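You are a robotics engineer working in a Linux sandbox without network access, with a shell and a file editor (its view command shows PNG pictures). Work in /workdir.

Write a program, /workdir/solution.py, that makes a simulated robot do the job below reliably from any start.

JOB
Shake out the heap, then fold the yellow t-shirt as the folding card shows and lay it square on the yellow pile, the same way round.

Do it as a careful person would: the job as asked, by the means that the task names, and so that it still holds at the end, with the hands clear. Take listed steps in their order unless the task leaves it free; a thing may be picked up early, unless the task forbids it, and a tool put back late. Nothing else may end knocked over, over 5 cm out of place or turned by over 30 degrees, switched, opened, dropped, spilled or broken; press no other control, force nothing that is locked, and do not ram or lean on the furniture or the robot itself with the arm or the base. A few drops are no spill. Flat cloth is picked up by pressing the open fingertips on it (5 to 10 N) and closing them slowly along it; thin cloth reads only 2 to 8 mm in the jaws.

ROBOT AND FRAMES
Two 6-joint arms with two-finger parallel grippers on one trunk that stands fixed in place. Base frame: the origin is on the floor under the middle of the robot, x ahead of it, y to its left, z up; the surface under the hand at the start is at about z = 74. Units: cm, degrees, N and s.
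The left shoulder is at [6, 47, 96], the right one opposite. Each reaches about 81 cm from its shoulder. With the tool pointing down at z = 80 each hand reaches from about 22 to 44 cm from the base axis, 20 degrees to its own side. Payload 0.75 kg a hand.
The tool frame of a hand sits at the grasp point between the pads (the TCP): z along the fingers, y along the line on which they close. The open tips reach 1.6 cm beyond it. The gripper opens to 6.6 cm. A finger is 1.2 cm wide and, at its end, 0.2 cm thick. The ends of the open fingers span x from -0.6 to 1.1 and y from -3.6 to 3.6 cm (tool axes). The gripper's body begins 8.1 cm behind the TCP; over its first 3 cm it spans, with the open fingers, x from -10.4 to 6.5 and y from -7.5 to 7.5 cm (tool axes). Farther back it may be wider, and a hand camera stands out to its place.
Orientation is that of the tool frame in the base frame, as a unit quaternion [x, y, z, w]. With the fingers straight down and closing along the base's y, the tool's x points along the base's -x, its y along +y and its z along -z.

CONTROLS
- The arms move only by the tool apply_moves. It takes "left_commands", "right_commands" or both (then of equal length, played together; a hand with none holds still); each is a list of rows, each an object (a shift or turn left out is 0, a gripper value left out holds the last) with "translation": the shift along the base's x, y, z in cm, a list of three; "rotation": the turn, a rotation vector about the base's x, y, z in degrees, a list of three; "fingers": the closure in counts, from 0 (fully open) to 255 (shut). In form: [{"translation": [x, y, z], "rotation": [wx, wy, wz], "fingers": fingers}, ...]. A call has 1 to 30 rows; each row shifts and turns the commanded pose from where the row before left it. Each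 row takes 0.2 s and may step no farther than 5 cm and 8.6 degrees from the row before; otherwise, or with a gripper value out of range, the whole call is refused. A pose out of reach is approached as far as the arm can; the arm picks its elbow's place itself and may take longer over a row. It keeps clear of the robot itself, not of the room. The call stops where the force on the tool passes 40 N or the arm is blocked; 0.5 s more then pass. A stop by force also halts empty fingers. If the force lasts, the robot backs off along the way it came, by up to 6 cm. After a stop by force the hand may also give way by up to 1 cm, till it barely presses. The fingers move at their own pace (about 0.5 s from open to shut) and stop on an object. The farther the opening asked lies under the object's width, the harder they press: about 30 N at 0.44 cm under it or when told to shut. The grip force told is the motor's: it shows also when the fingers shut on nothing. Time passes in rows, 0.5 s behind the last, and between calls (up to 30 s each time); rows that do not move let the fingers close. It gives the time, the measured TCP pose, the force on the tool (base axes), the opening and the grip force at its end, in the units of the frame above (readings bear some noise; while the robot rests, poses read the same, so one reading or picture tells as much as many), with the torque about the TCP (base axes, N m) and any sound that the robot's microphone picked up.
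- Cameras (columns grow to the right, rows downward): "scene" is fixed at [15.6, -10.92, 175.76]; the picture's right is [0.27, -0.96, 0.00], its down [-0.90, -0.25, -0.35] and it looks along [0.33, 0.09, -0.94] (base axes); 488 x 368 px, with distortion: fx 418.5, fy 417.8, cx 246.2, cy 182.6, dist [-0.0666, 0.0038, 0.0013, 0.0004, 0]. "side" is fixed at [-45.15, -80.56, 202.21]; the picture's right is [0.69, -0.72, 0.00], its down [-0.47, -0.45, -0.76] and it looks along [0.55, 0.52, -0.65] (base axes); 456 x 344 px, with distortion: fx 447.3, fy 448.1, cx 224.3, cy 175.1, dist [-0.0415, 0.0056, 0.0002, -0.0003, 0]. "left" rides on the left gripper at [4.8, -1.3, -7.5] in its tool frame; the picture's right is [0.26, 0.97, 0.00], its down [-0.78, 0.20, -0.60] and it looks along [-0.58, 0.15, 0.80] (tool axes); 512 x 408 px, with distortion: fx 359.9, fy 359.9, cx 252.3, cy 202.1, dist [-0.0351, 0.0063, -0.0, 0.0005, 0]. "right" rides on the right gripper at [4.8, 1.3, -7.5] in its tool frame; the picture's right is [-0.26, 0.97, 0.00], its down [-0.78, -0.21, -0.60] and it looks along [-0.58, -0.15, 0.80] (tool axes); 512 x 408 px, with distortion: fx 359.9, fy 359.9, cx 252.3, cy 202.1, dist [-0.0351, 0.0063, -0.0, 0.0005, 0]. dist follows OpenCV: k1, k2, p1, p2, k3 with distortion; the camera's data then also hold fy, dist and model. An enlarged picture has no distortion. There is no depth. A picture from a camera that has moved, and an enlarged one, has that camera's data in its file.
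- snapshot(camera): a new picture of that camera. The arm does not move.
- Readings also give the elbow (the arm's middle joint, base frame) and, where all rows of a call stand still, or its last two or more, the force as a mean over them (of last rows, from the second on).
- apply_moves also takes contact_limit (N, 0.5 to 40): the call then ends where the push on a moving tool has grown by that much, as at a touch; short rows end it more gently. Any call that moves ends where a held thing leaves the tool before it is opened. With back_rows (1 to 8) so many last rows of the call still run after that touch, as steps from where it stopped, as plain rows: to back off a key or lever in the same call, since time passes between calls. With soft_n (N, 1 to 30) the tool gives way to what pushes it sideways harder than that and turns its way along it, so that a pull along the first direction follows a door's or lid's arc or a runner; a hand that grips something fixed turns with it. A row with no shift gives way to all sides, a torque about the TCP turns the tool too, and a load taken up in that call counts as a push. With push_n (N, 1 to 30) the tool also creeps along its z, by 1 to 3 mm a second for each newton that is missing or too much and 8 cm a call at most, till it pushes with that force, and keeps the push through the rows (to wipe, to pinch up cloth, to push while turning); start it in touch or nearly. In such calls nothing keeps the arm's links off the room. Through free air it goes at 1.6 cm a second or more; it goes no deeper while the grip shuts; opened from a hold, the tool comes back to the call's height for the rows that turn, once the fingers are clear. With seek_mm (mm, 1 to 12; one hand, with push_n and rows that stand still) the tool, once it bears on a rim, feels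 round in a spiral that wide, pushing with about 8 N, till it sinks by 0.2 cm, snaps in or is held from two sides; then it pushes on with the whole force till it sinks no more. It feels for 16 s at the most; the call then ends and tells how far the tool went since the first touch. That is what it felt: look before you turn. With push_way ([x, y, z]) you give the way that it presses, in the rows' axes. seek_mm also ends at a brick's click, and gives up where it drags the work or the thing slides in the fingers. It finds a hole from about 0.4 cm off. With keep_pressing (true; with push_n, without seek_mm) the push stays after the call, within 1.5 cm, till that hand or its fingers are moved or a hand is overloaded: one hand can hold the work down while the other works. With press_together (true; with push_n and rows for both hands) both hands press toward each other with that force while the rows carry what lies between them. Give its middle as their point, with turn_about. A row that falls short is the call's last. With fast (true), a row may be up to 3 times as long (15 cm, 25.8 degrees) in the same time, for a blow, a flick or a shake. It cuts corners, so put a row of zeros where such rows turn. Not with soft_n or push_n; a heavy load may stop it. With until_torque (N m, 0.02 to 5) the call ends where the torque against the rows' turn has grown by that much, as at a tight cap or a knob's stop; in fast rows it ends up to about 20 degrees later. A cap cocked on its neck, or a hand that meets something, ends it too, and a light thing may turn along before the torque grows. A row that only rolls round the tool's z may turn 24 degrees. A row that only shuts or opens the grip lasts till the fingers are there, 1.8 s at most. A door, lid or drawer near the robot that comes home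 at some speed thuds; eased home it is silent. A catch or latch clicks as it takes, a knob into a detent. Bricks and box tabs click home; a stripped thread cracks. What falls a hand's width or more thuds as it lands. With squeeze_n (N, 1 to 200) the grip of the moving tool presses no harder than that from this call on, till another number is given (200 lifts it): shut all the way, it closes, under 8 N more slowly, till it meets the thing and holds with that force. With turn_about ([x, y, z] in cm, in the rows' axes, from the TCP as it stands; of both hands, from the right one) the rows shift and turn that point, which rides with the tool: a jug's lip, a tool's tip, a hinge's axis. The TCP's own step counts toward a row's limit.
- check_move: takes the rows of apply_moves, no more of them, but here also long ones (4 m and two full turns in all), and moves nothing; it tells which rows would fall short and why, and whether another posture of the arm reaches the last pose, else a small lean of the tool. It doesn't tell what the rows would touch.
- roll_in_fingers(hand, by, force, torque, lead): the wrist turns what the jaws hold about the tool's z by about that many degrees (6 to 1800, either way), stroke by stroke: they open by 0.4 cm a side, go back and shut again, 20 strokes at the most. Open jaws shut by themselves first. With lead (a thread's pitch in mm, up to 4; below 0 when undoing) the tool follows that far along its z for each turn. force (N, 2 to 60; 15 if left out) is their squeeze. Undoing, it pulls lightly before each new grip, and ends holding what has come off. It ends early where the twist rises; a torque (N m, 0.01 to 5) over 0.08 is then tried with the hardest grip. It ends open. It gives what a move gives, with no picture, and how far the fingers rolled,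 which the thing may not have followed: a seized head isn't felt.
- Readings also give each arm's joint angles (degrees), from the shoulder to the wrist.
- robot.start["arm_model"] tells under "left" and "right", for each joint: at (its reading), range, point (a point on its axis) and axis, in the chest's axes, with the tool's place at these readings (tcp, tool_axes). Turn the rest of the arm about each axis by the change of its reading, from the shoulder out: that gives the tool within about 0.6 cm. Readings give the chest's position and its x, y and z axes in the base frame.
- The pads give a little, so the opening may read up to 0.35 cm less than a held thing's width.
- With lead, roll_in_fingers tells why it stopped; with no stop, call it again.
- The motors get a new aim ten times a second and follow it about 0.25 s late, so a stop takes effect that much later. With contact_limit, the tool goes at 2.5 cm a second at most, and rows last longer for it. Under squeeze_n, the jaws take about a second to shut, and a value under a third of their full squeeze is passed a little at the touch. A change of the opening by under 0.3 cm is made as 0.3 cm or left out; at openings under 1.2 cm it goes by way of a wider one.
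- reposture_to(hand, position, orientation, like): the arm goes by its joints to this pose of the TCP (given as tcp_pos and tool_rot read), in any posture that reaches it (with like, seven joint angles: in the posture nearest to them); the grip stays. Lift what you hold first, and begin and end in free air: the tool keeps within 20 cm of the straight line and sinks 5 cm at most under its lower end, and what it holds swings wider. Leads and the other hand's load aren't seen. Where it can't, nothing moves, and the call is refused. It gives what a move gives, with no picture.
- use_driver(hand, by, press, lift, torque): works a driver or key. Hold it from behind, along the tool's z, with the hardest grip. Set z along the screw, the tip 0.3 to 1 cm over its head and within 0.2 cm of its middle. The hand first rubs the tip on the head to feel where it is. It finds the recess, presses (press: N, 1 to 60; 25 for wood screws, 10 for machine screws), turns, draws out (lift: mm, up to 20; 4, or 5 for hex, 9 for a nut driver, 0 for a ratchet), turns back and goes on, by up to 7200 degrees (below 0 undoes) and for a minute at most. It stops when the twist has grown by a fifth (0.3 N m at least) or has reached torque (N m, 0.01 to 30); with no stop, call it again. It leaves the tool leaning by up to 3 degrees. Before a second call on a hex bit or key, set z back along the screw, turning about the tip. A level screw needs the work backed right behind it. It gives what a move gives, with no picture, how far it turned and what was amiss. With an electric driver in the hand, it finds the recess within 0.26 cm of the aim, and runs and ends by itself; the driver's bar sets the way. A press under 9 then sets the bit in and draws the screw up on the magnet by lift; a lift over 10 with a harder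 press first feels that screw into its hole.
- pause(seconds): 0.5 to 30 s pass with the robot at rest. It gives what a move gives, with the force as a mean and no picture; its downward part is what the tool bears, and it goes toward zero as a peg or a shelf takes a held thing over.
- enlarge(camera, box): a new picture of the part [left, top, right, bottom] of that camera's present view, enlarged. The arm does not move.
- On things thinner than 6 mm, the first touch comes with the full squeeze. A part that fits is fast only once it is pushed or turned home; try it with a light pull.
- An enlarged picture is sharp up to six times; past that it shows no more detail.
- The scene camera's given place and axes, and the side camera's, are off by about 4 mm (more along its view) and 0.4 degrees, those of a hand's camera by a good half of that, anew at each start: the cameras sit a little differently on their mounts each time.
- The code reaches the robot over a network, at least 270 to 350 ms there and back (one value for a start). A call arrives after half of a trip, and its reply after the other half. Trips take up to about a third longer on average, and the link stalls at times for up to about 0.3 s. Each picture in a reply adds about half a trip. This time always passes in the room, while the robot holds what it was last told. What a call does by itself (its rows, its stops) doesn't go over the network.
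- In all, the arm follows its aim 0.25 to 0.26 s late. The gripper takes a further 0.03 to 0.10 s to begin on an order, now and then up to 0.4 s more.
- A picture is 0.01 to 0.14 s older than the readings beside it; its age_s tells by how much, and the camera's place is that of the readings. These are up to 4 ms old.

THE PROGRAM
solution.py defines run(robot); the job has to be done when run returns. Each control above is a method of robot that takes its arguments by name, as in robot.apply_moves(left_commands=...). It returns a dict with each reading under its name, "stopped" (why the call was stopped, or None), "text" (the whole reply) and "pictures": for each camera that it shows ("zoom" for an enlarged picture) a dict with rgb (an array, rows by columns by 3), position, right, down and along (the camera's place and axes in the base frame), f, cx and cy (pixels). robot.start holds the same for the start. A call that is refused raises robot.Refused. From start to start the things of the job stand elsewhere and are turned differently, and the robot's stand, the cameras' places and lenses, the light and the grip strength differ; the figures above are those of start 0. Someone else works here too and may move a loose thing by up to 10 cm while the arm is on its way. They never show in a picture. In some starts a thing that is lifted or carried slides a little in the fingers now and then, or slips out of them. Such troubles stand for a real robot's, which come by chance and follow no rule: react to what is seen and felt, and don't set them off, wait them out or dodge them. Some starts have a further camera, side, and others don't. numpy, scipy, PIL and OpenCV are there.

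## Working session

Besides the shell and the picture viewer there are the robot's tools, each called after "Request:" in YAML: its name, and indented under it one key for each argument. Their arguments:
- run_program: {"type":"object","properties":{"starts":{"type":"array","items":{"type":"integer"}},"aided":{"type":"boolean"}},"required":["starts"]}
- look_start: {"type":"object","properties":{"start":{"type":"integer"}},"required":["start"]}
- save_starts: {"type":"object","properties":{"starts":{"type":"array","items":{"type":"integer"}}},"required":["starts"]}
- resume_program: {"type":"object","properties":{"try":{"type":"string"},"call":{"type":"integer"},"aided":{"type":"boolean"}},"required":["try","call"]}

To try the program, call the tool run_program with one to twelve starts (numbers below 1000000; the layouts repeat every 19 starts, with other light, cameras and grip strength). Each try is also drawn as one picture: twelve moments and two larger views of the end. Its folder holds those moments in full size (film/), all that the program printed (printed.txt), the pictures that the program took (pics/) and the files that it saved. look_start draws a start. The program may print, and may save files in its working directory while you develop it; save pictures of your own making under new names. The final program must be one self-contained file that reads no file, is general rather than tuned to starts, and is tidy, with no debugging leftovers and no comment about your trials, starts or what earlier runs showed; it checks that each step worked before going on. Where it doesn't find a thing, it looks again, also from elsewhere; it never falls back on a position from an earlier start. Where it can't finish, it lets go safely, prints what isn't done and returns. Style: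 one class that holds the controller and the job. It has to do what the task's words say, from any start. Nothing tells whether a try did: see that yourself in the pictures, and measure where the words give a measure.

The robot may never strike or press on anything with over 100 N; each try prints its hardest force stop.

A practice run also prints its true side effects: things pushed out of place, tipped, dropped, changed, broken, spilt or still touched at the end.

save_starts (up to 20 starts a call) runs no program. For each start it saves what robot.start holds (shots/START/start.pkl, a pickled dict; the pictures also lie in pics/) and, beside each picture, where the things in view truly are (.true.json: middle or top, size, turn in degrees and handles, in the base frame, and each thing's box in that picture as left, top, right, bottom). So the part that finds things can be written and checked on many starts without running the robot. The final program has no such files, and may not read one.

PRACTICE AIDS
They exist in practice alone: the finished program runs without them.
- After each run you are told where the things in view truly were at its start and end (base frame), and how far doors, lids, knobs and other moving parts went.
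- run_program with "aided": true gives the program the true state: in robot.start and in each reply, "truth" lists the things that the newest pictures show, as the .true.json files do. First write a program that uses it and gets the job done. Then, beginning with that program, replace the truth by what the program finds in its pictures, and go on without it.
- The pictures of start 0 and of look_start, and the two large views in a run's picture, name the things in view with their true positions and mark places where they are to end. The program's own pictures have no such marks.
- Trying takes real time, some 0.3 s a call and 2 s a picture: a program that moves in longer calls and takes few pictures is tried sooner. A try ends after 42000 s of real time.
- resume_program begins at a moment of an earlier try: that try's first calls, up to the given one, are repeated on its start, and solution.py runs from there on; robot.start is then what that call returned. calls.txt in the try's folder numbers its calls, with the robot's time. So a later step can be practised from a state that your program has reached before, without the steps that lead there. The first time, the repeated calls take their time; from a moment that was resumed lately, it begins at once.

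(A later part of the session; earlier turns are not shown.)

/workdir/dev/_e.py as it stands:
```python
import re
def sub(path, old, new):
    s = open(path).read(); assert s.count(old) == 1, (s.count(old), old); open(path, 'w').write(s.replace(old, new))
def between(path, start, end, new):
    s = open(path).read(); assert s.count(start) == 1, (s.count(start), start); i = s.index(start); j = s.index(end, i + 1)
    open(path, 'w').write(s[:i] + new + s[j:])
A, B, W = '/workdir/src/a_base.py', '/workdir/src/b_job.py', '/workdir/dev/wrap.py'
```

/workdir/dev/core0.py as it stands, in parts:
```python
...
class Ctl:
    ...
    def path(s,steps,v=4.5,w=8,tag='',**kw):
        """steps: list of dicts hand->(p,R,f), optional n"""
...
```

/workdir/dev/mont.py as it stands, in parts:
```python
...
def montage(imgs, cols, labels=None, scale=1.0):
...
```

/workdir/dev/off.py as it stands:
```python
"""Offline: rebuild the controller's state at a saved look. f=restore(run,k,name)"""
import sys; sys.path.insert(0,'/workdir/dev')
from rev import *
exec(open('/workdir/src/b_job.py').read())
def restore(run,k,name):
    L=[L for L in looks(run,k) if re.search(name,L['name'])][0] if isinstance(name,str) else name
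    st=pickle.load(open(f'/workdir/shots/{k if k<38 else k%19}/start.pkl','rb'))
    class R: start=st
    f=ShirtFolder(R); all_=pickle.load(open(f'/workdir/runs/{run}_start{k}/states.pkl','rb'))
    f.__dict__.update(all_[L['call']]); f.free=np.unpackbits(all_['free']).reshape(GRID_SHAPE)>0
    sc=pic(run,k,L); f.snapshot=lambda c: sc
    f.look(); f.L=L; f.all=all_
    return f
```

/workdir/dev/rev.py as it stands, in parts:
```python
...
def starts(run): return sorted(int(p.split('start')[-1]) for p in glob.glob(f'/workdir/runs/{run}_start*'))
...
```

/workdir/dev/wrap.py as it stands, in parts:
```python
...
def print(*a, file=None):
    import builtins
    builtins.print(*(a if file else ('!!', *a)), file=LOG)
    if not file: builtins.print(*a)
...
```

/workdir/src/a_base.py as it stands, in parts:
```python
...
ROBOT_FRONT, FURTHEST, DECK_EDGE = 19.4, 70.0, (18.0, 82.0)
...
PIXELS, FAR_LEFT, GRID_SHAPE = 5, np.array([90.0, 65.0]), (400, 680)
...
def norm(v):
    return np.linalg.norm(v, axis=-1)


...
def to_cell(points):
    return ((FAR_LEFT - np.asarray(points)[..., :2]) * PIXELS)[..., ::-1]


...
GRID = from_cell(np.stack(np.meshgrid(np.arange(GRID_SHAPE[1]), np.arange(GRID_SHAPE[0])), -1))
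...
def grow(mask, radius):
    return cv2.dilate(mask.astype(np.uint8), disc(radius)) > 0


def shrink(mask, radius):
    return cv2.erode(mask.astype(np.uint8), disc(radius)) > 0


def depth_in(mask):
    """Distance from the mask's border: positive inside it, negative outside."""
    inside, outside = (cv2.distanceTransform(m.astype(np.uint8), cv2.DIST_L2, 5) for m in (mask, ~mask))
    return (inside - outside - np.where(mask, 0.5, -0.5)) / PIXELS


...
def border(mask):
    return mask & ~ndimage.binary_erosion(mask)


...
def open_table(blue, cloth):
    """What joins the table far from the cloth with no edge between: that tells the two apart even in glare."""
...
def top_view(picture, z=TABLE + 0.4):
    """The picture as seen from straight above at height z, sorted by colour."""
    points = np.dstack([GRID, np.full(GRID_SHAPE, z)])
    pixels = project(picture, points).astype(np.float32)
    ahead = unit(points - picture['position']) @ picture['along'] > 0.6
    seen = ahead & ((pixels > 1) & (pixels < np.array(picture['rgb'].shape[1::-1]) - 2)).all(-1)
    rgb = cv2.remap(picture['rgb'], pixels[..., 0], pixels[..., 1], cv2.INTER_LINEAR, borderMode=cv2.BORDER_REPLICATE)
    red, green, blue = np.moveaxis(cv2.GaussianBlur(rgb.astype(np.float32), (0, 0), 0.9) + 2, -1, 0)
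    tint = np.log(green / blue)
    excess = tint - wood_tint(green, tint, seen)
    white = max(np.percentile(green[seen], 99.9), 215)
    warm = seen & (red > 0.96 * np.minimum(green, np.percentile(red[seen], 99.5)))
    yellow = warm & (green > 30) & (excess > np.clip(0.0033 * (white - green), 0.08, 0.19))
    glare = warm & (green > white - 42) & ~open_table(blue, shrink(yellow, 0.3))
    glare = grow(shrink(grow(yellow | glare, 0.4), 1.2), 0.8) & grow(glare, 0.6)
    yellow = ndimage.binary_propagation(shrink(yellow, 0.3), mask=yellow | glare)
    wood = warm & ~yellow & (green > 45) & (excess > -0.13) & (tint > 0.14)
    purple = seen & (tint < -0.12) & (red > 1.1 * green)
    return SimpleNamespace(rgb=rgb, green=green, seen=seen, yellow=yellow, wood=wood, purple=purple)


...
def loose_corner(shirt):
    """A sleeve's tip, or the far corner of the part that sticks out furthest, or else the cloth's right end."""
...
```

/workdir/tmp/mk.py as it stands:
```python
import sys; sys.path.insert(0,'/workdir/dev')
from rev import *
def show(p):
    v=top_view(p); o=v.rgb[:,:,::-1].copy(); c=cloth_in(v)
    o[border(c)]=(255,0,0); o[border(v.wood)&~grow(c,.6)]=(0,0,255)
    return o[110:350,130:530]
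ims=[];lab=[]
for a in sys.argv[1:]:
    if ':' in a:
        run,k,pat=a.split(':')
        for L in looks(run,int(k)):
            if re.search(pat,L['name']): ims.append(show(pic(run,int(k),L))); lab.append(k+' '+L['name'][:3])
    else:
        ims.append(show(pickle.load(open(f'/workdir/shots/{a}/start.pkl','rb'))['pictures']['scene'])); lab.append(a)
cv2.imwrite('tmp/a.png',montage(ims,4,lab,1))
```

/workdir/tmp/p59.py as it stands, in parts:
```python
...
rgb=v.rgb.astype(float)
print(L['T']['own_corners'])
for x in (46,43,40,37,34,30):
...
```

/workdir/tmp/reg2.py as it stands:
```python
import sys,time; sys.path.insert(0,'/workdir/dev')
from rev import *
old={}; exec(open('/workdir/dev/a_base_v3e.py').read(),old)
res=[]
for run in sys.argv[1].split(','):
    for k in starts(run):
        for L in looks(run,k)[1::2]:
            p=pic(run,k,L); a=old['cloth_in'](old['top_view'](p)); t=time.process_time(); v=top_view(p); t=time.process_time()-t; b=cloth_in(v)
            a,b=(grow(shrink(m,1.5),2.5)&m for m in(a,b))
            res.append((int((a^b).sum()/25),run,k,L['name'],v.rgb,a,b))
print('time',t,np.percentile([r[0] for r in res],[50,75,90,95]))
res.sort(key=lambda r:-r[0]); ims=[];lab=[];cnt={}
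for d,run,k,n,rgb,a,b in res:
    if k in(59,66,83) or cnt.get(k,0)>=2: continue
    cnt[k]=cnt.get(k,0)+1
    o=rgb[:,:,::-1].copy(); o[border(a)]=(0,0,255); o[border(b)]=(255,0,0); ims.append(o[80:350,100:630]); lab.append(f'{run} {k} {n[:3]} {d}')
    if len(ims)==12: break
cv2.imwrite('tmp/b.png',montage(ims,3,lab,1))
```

View /workdir/tmp/a.png

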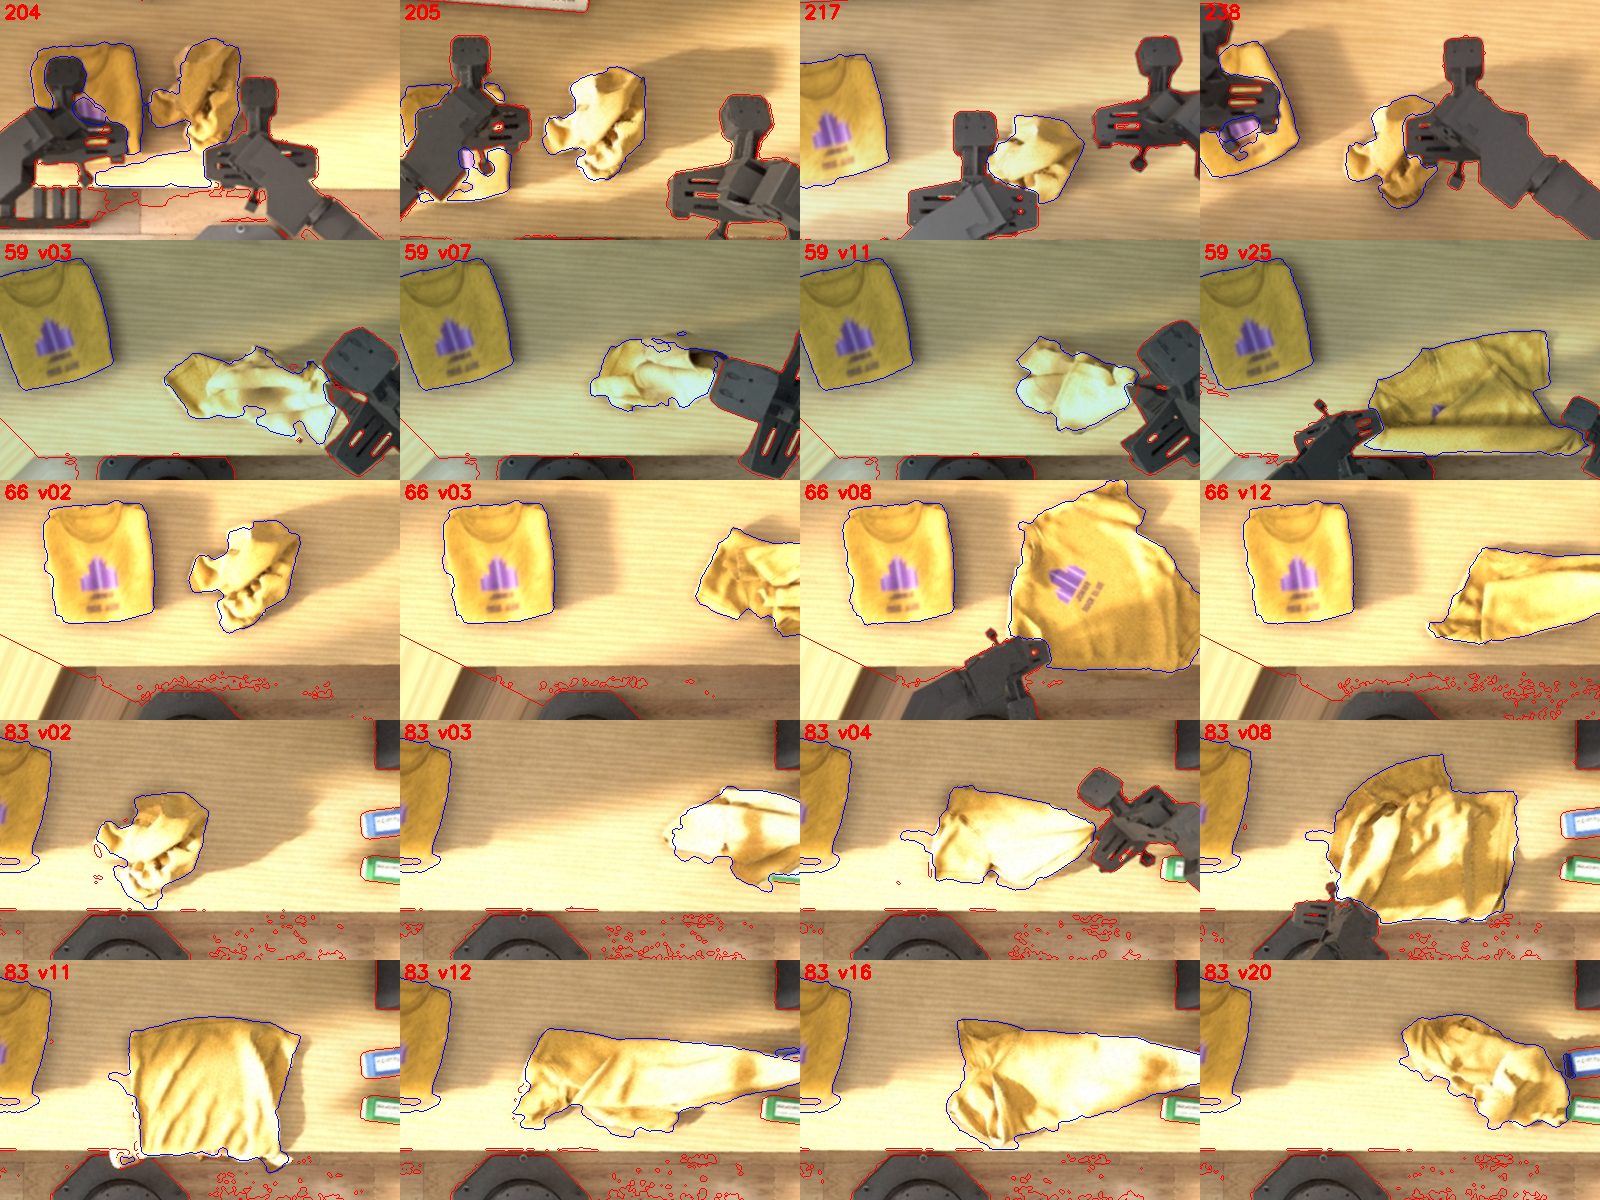

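View /workdir/tmp/b.png

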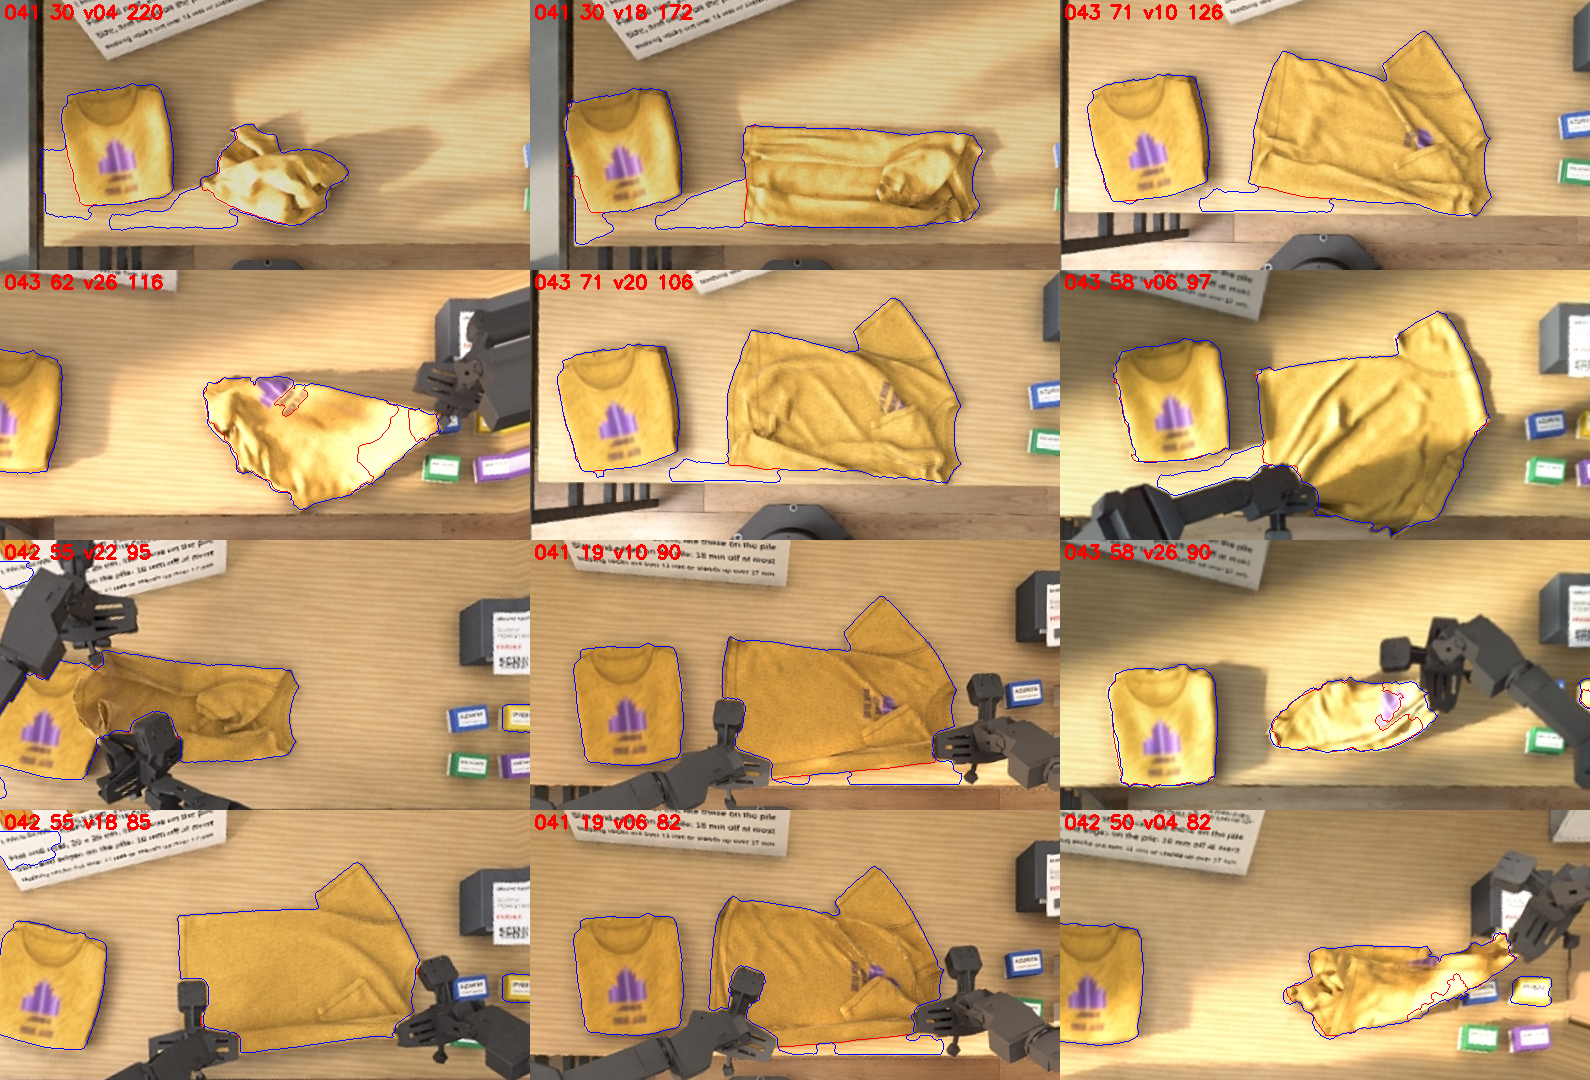

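```bash
cd /workdir; python - <<'E'
exec(open('/workdir/dev/_e.py').read())
between(A,"def open_table(","def top_view(",'''def glaring_cloth(glare, cloth, blue):
    """The glare that lies on cloth: an edge parts it from the table, and it is not just as bright as that."""
    near = glare & (depth_in(cloth) > -9)
    calm = shrink(ndimage.gaussian_gradient_magnitude(np.log(blue), 2) < 0.015, 0.2) & ~cloth
    table = ndimage.binary_propagation(calm & ~near, mask=calm)
    brightest = ndimage.maximum_filter(ndimage.gaussian_filter(blue, 2) * table, 6 * PIXELS)
    alike = (blue > 0.86 * brightest) & (blue < 1.05 * brightest) & ~cloth
    near &= ~grow(ndimage.binary_propagation(table, mask=table | alike), 0.4)
    return grow(shrink(grow(cloth | near, 1.0), 1.8), 1.0) & grow(shrink(near, 0.2), 1.6)


''')
between(A,"    yellow = warm & (green > 30)","    wood = warm","""    yellow = warm & (green > 30) & (excess > np.clip(0.0033 * (white - green), 0.07, 0.19))
    glare = glaring_cloth(warm & (green > max(white - 14, 224)), shrink(yellow, 0.3), blue)
    yellow = ndimage.binary_propagation(shrink(yellow, 0.3), mask=yellow | glare)
""")
E
python tmp/mk.py 204 205 217 238 '043:59:v03|v07|v11|drape' '043:66:v02|v03|v08|v12' '043:83:v02|v03|v04|v08|v11|v12|v16|v20' && python tmp/reg2.py 041,042,043
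```

```text
time 0.153228845000001 [ 2.   20.   51.4  96.35]
```

View /workdir/tmp/a.png

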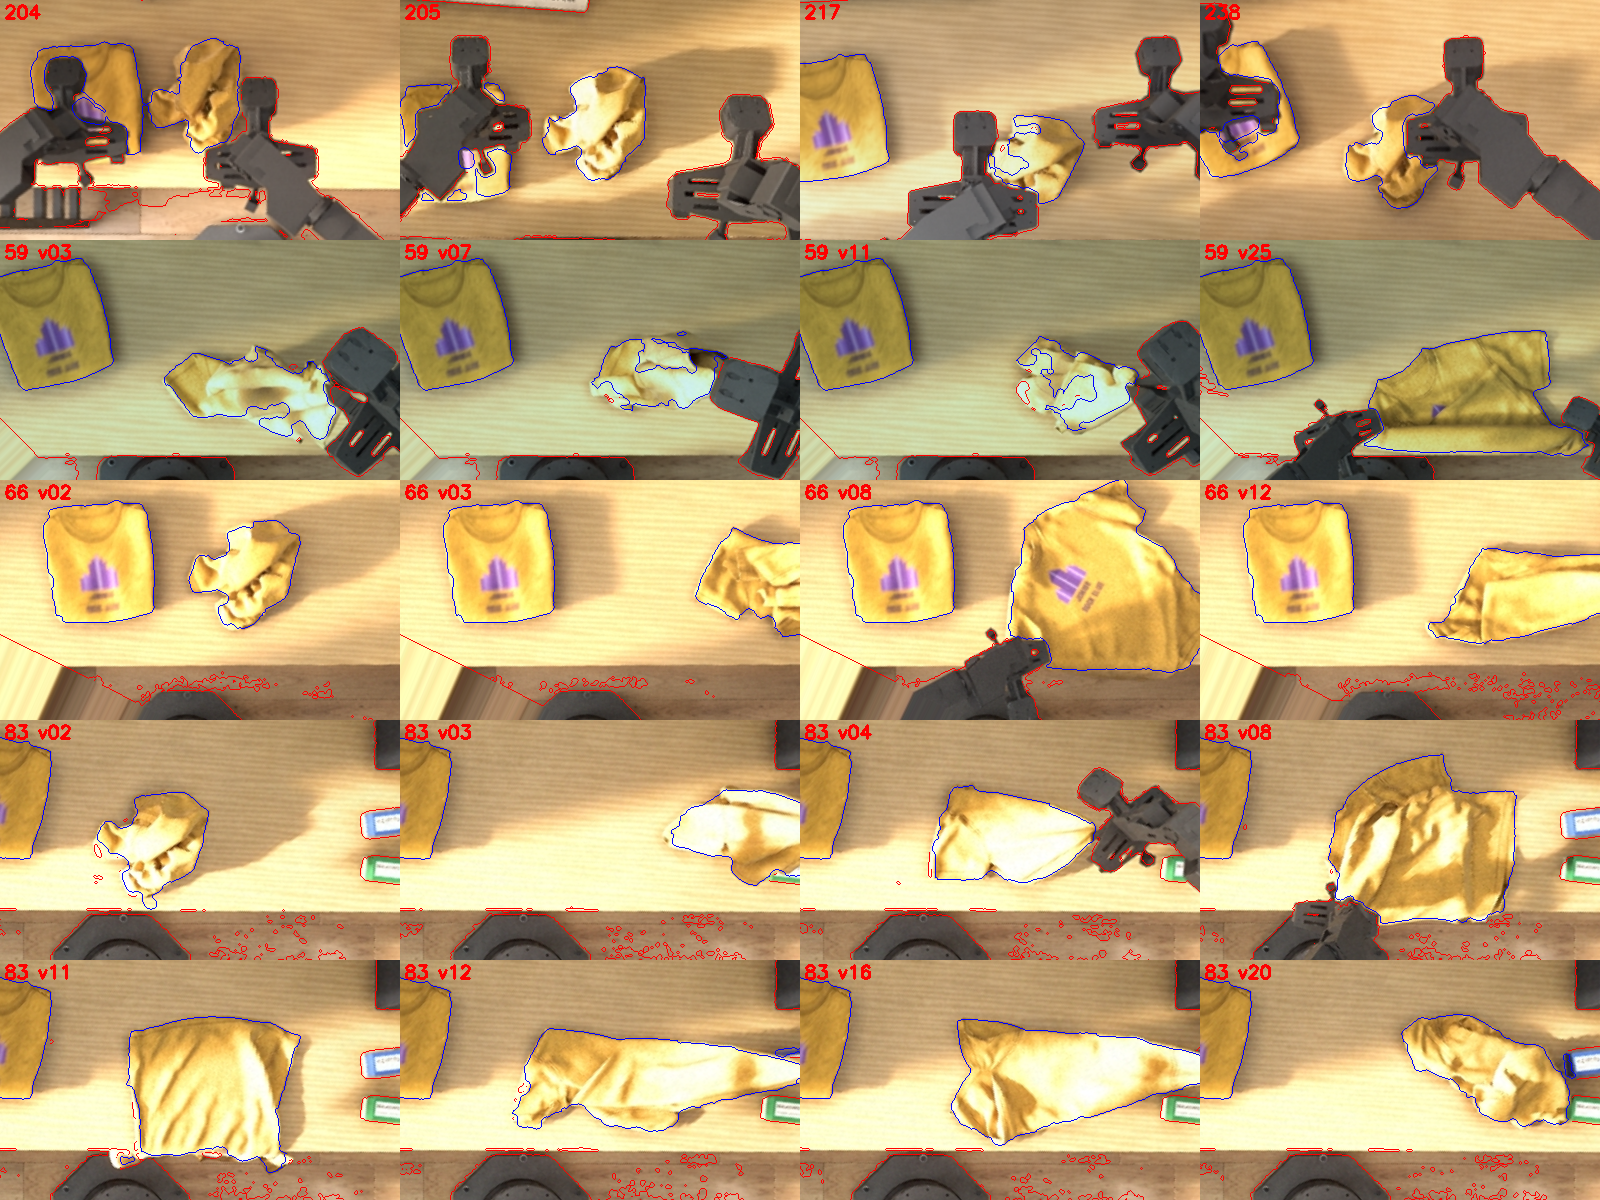

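View /workdir/tmp/b.png

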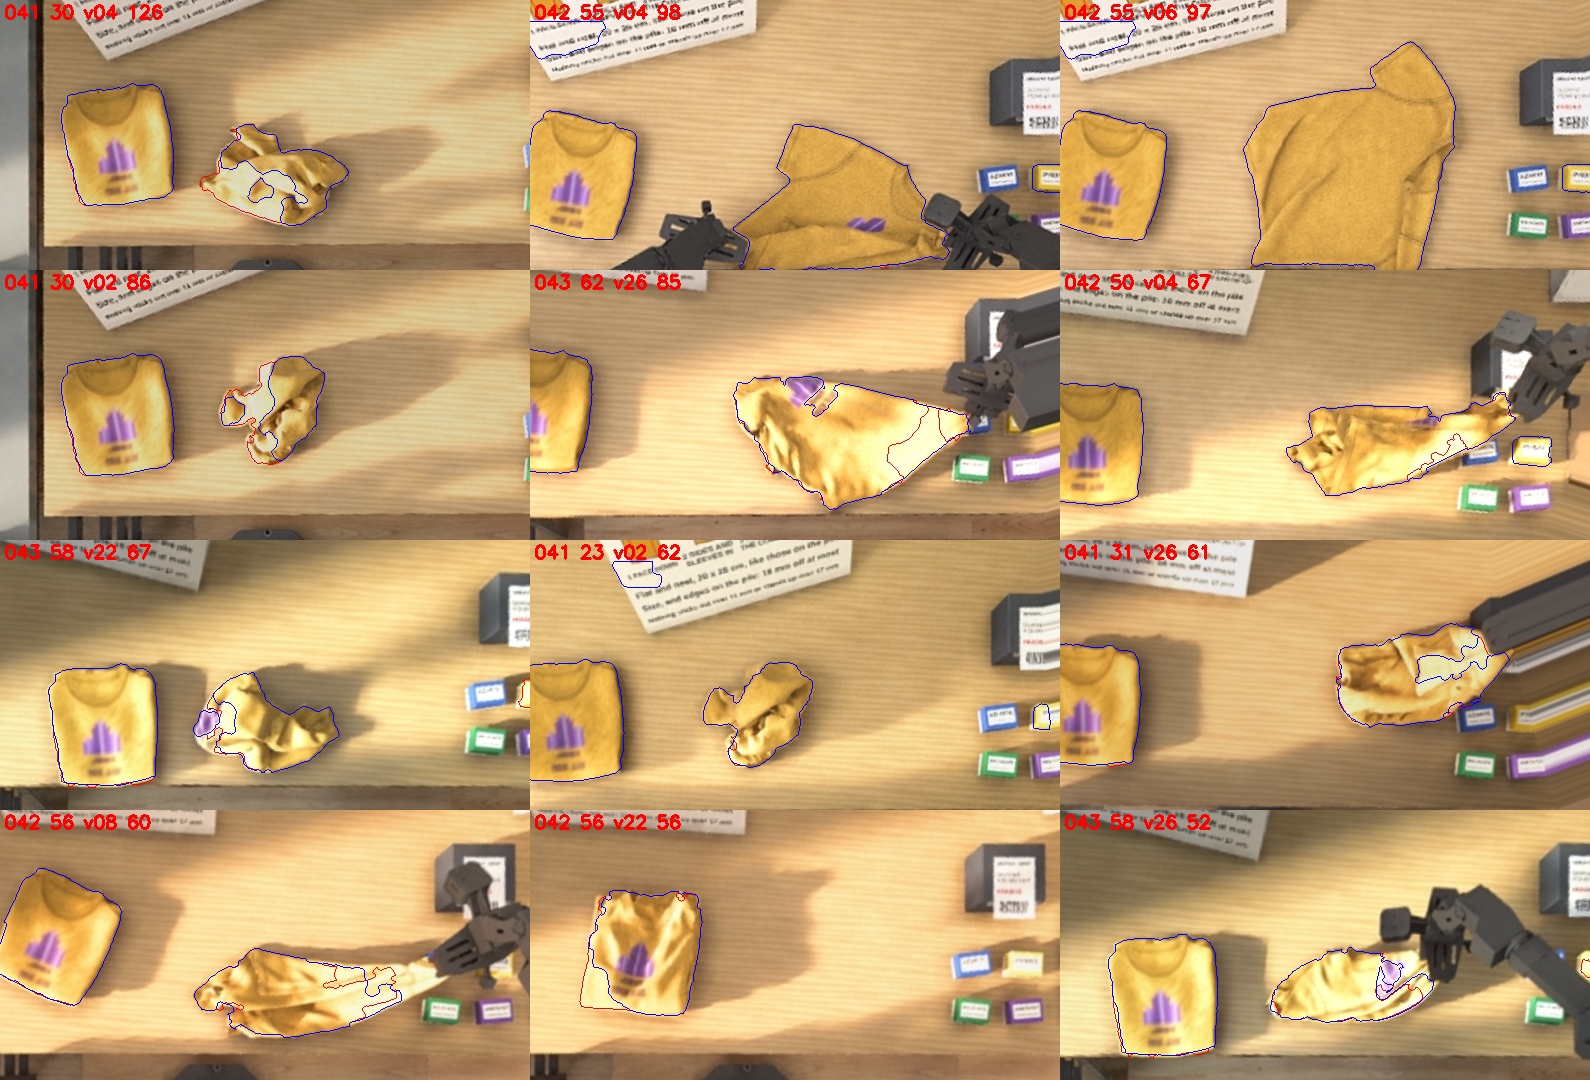

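```bash
cd /workdir; python - <<'E'
exec(open('/workdir/dev/_e.py').read())
between(A,"    yellow = warm & (green > 30)","    purple = seen &","""    tinted = warm & (green > 30) & (excess > np.clip(0.0033 * (white - green), 0.035, 0.19))
    wood = warm & (green > 45) & (excess > -0.13) & (tint > 0.14)
    plain = green[shrink(wood & ~tinted, 1.5) & (abs(excess) < 0.06)]
    glare = warm & (green > min(np.percentile(np.r_[plain, 255], 99.7) + 2, max(white - 14, 224)))
    yellow = tinted & (excess > 0.07)
    yellow |= glaring_cloth((glare | tinted) & ~yellow, shrink(yellow, 0.3), blue)
    wood &= ~yellow
""")
sub(A,"near = glare & (depth_in(cloth) > -9)","near = glare & (depth_in(cloth) > -9) & (GRID[..., 0] < FURTHEST - 10)")
sub(A,"    return grow(shrink(grow(cloth | near, 1.0), 1.8), 1.0) & grow(shrink(near, 0.2), 1.6)\n",
"""    patches = grow(shrink(grow(cloth | near, 1.0), 1.8), 1.0) & grow(shrink(near, 0.2), 1.6)
    return ndimage.binary_propagation(cloth, mask=cloth | patches)
""")
E
python tmp/mk.py 204 205 217 238 '043:59:v03|v07|v11|drape' '043:66:v02|v03|v08|v12' '043:83:v02|v03|v04|v08|v11|v12|v16|v20' && python tmp/reg2.py 041,042,043
```

```text
time 0.09376089499998841 [ 0.   12.   29.   70.35]
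```

View /workdir/tmp/a.png

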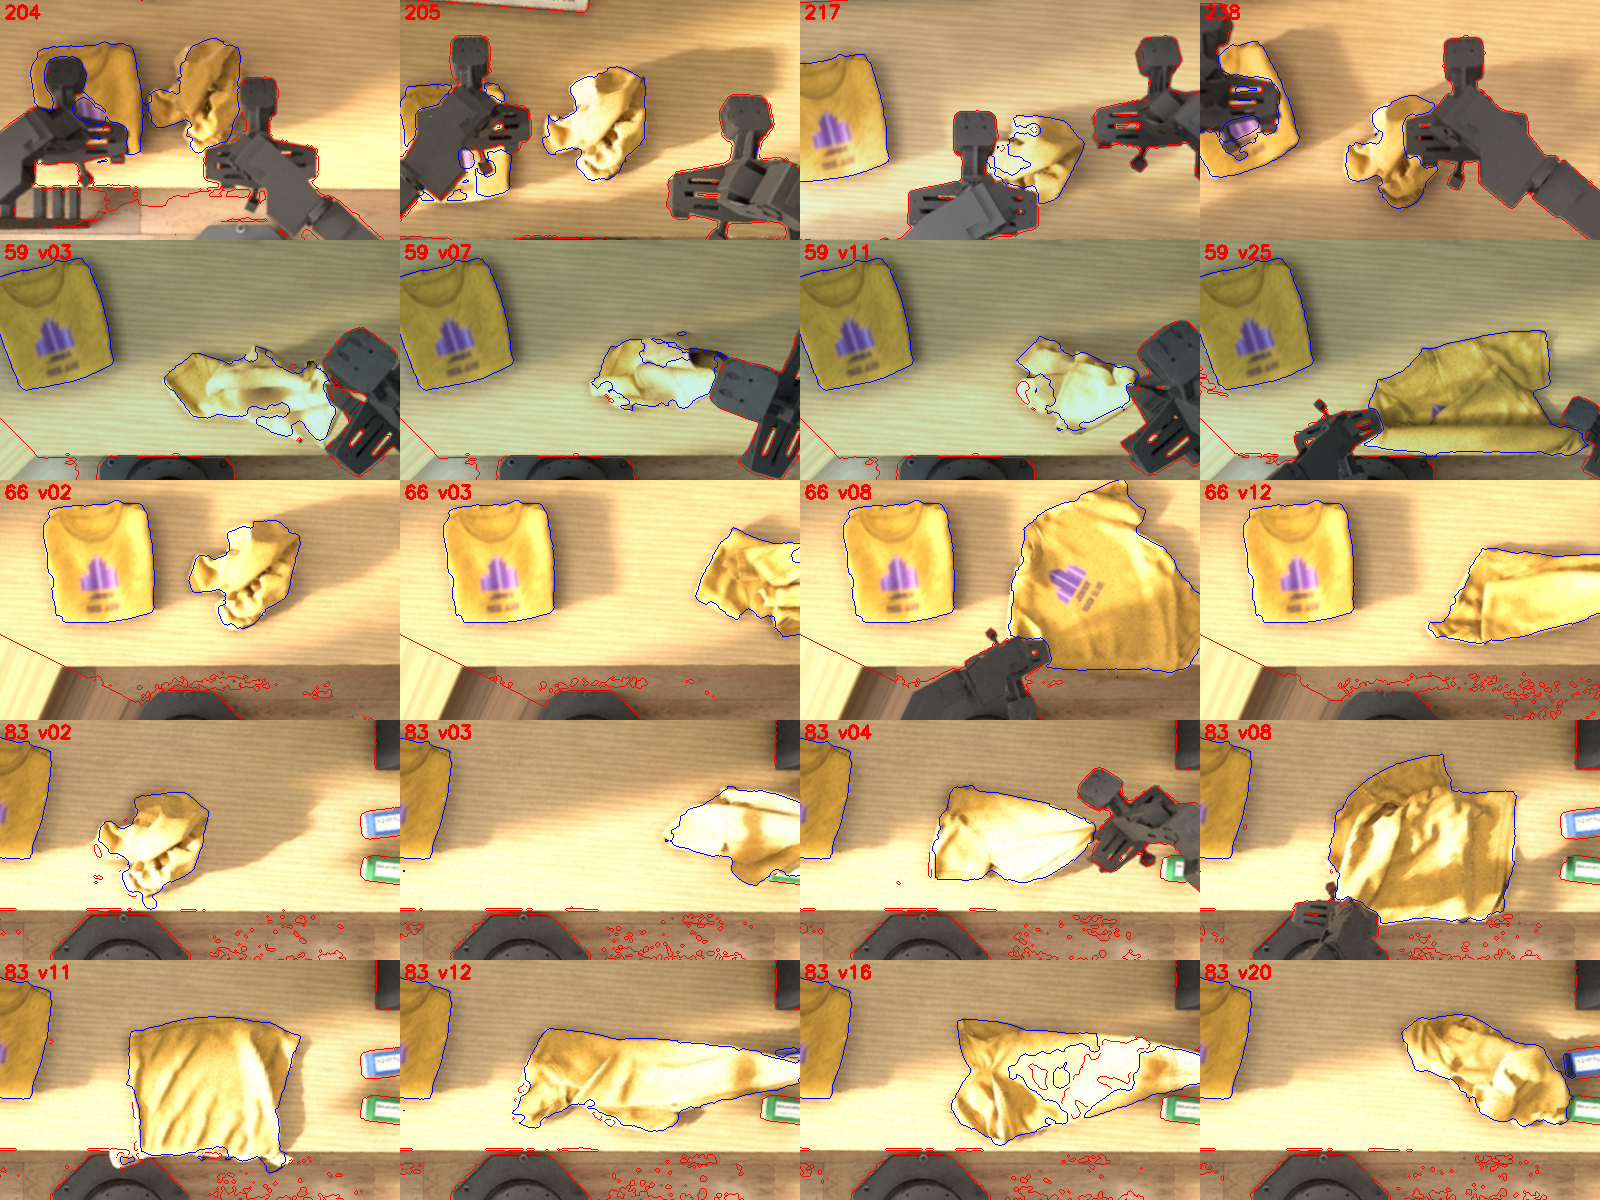

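View /workdir/tmp/b.png

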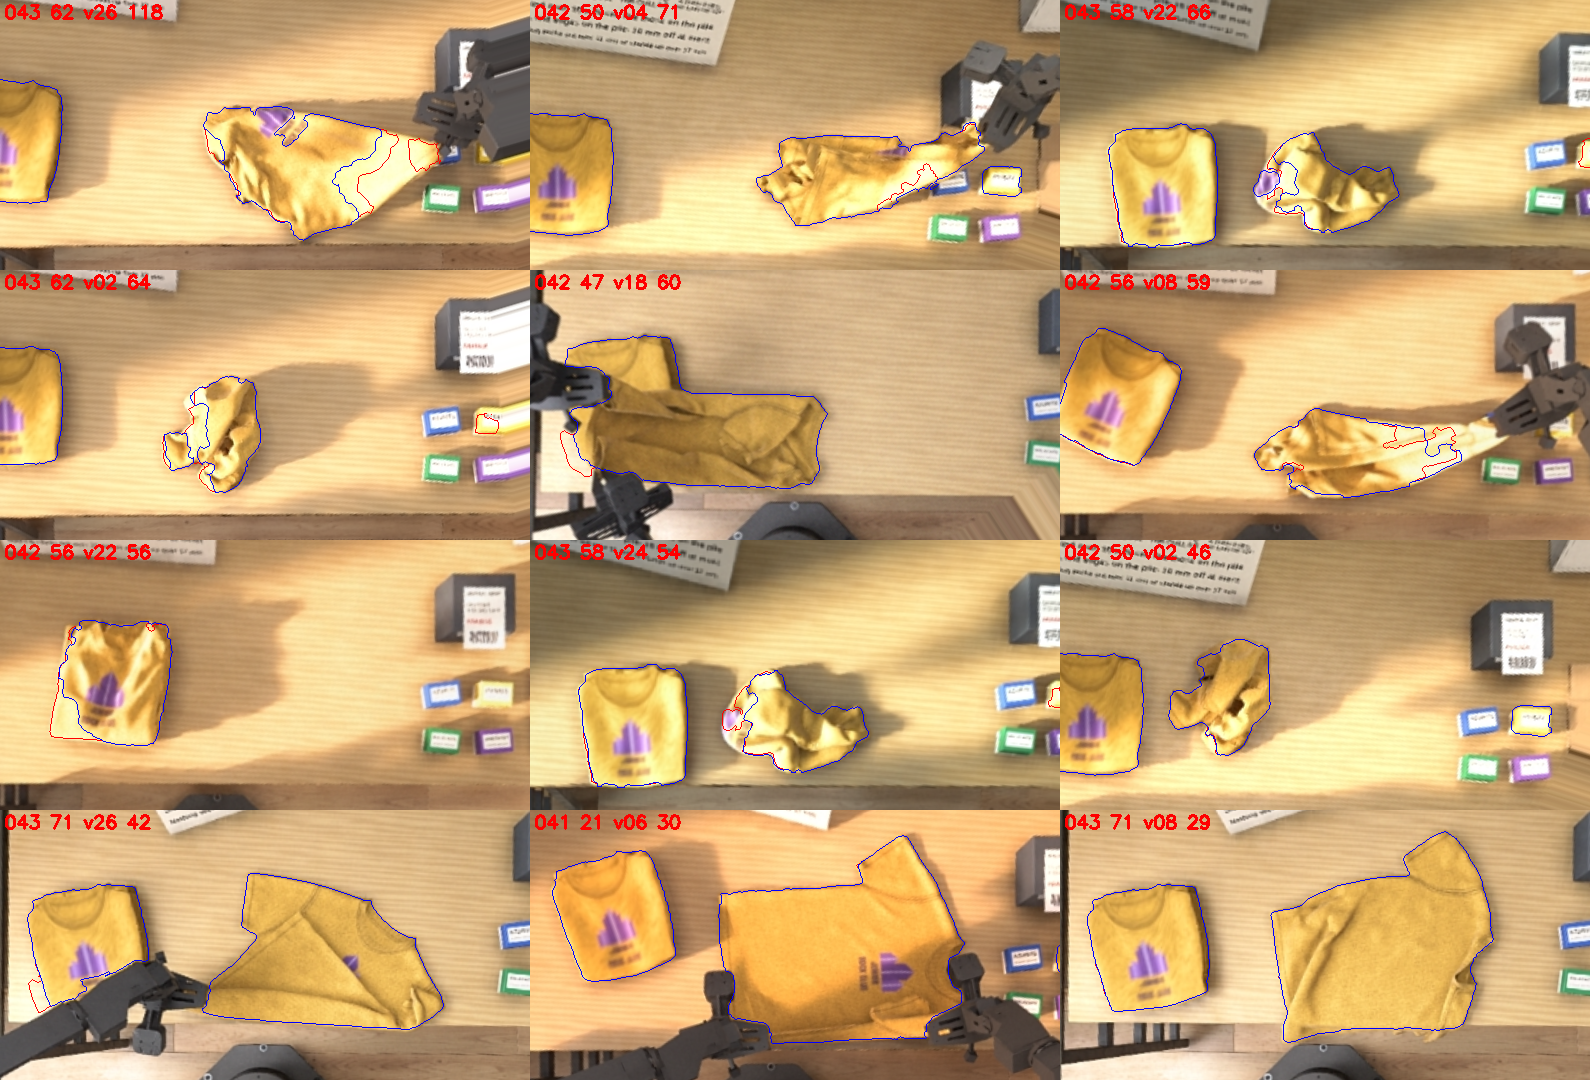

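```bash
cd /workdir; python - <<'E'
exec(open('/workdir/dev/_e.py').read())
sub(A,"glaring_cloth((glare | tinted) & ~yellow,","glaring_cloth(glare | tinted & (green > white - 22),")
sub(A,"binary_propagation(calm & ~near, mask=calm)","binary_propagation(calm & ~grow(near | cloth, 1.2), mask=calm)")
E
python tmp/mk.py 205 217 043:62:v02 043:58:v24 '043:59:v03|v07|v11' 042:56:v22 '043:66:v02|v08' 041:30:v02 041:31:v02 '043:83:v02|v03|v04|v08|v11|v12|v16|v20' && python tmp/reg2.py 041,042,043; python -c "
import cv2,numpy as np
a,b=cv2.imread('tmp/a.png'),cv2.imread('tmp/b.png')[:540]
cv2.imwrite('tmp/a.png',np.vstack([a[:,:1590],b]))"
```

```text
time 0.10438589999999692 [ 0.  13.  29.7 77.7]
```

View /workdir/tmp/a.png

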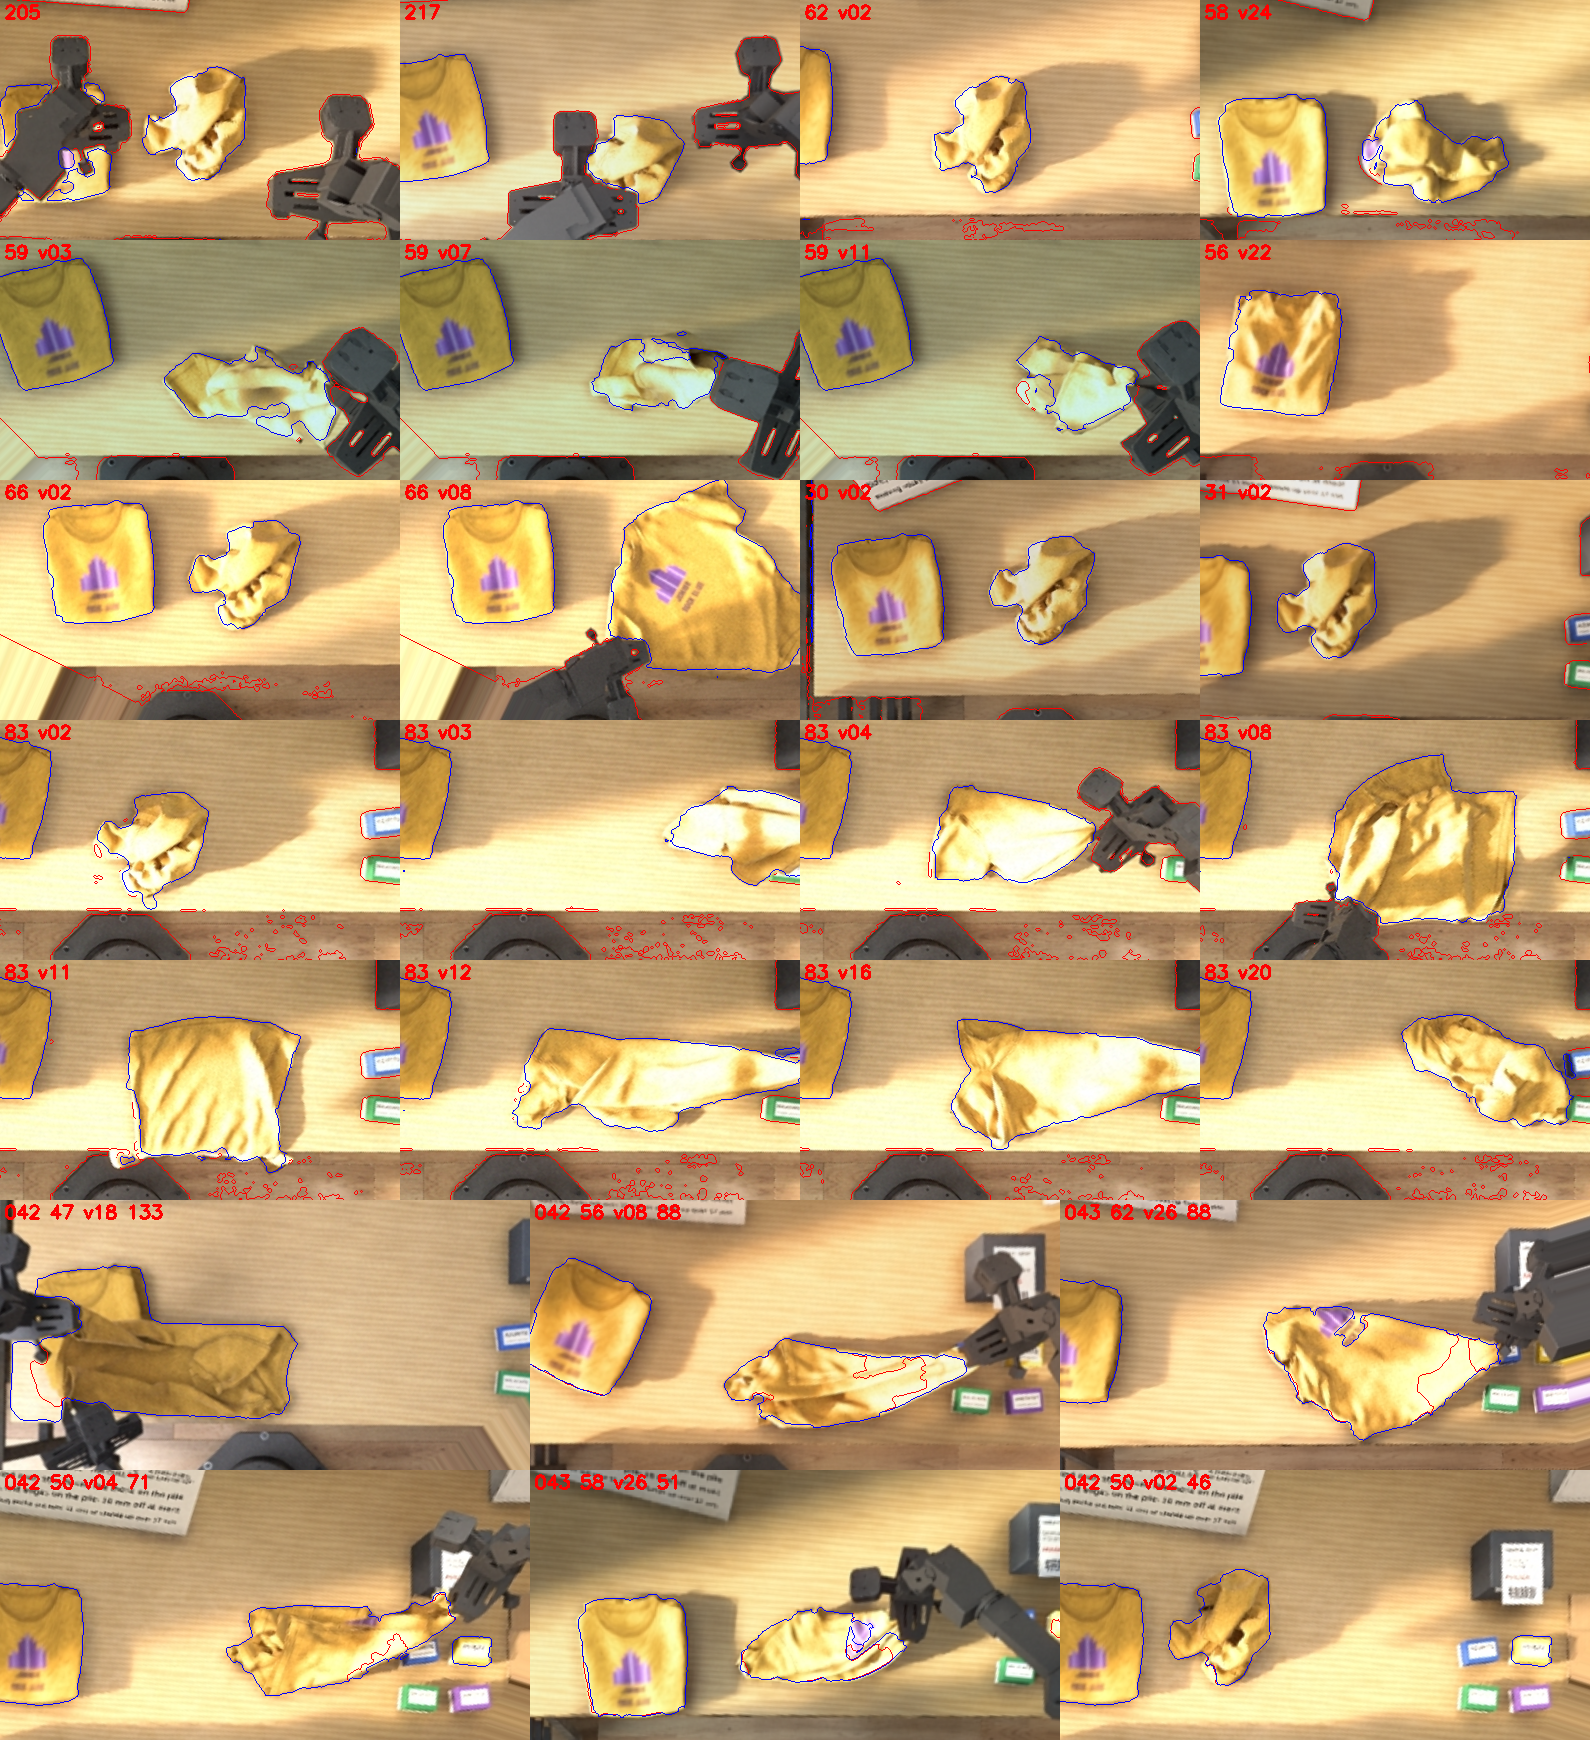

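```bash
cd /workdir; cat > tmp/lc.py <<'E'
import sys; sys.path.insert(0,'/workdir/dev')
from off import *
seen=set(); out=[]; ims=[];lab=[]
for run in('043','042','041','040'):
    for k in starts(run):
        if k in seen: continue
        seen.add(k)
        try: f=restore(run,k,'v02')
        except Exception as e: print(run,k,repr(e)[:60]); continue
        c=loose_corner(f.shirt); T=np.array(f.L['T']['own_corners']); d=norm(T[2:,:2]-c).min()
        out.append(f'{k}:{d:.1f}')
        if d>4.5 or k in(57,66):
            o=f.view.rgb[:,:,::-1].copy(); o[border(f.shirt)]=(255,0,0); cv2.circle(o,tuple(to_cell(c).astype(int).tolist()),4,(0,0,255),1)
            u,v=to_cell(GRID[f.shirt].mean(0)).astype(int); ims.append(cv2.resize(o[v-90:v+90,u-90:u+90],None,fx=2,fy=2)); lab.append(str(k))
print(' '.join(out)); cv2.imwrite('tmp/a.png',montage(ims,4,lab,1))
E
python tmp/lc.py
```

```text
57:1.1 58:2.5 59:1.5 62:2.2 63:1.8 64:0.7 66:2.3 67:2.2 68:1.2 71:3.0 72:2.3 83:1.7 7:1.5 39:2.6 41:1.8 42:2.1 43:1.5 46:2.0 47:0.7 49:0.9 50:1.2 54:2.3 55:1.5 56:1.7 19:1.5 21:2.3 23:1.5 24:0.7 25:1.8 26:1.5 29:2.4 30:1.5 31:2.6 33:2.2 34:1.9 37:1.9 20:2.3 22:2.2 27:1.4 28:1.2 35:2.3
```

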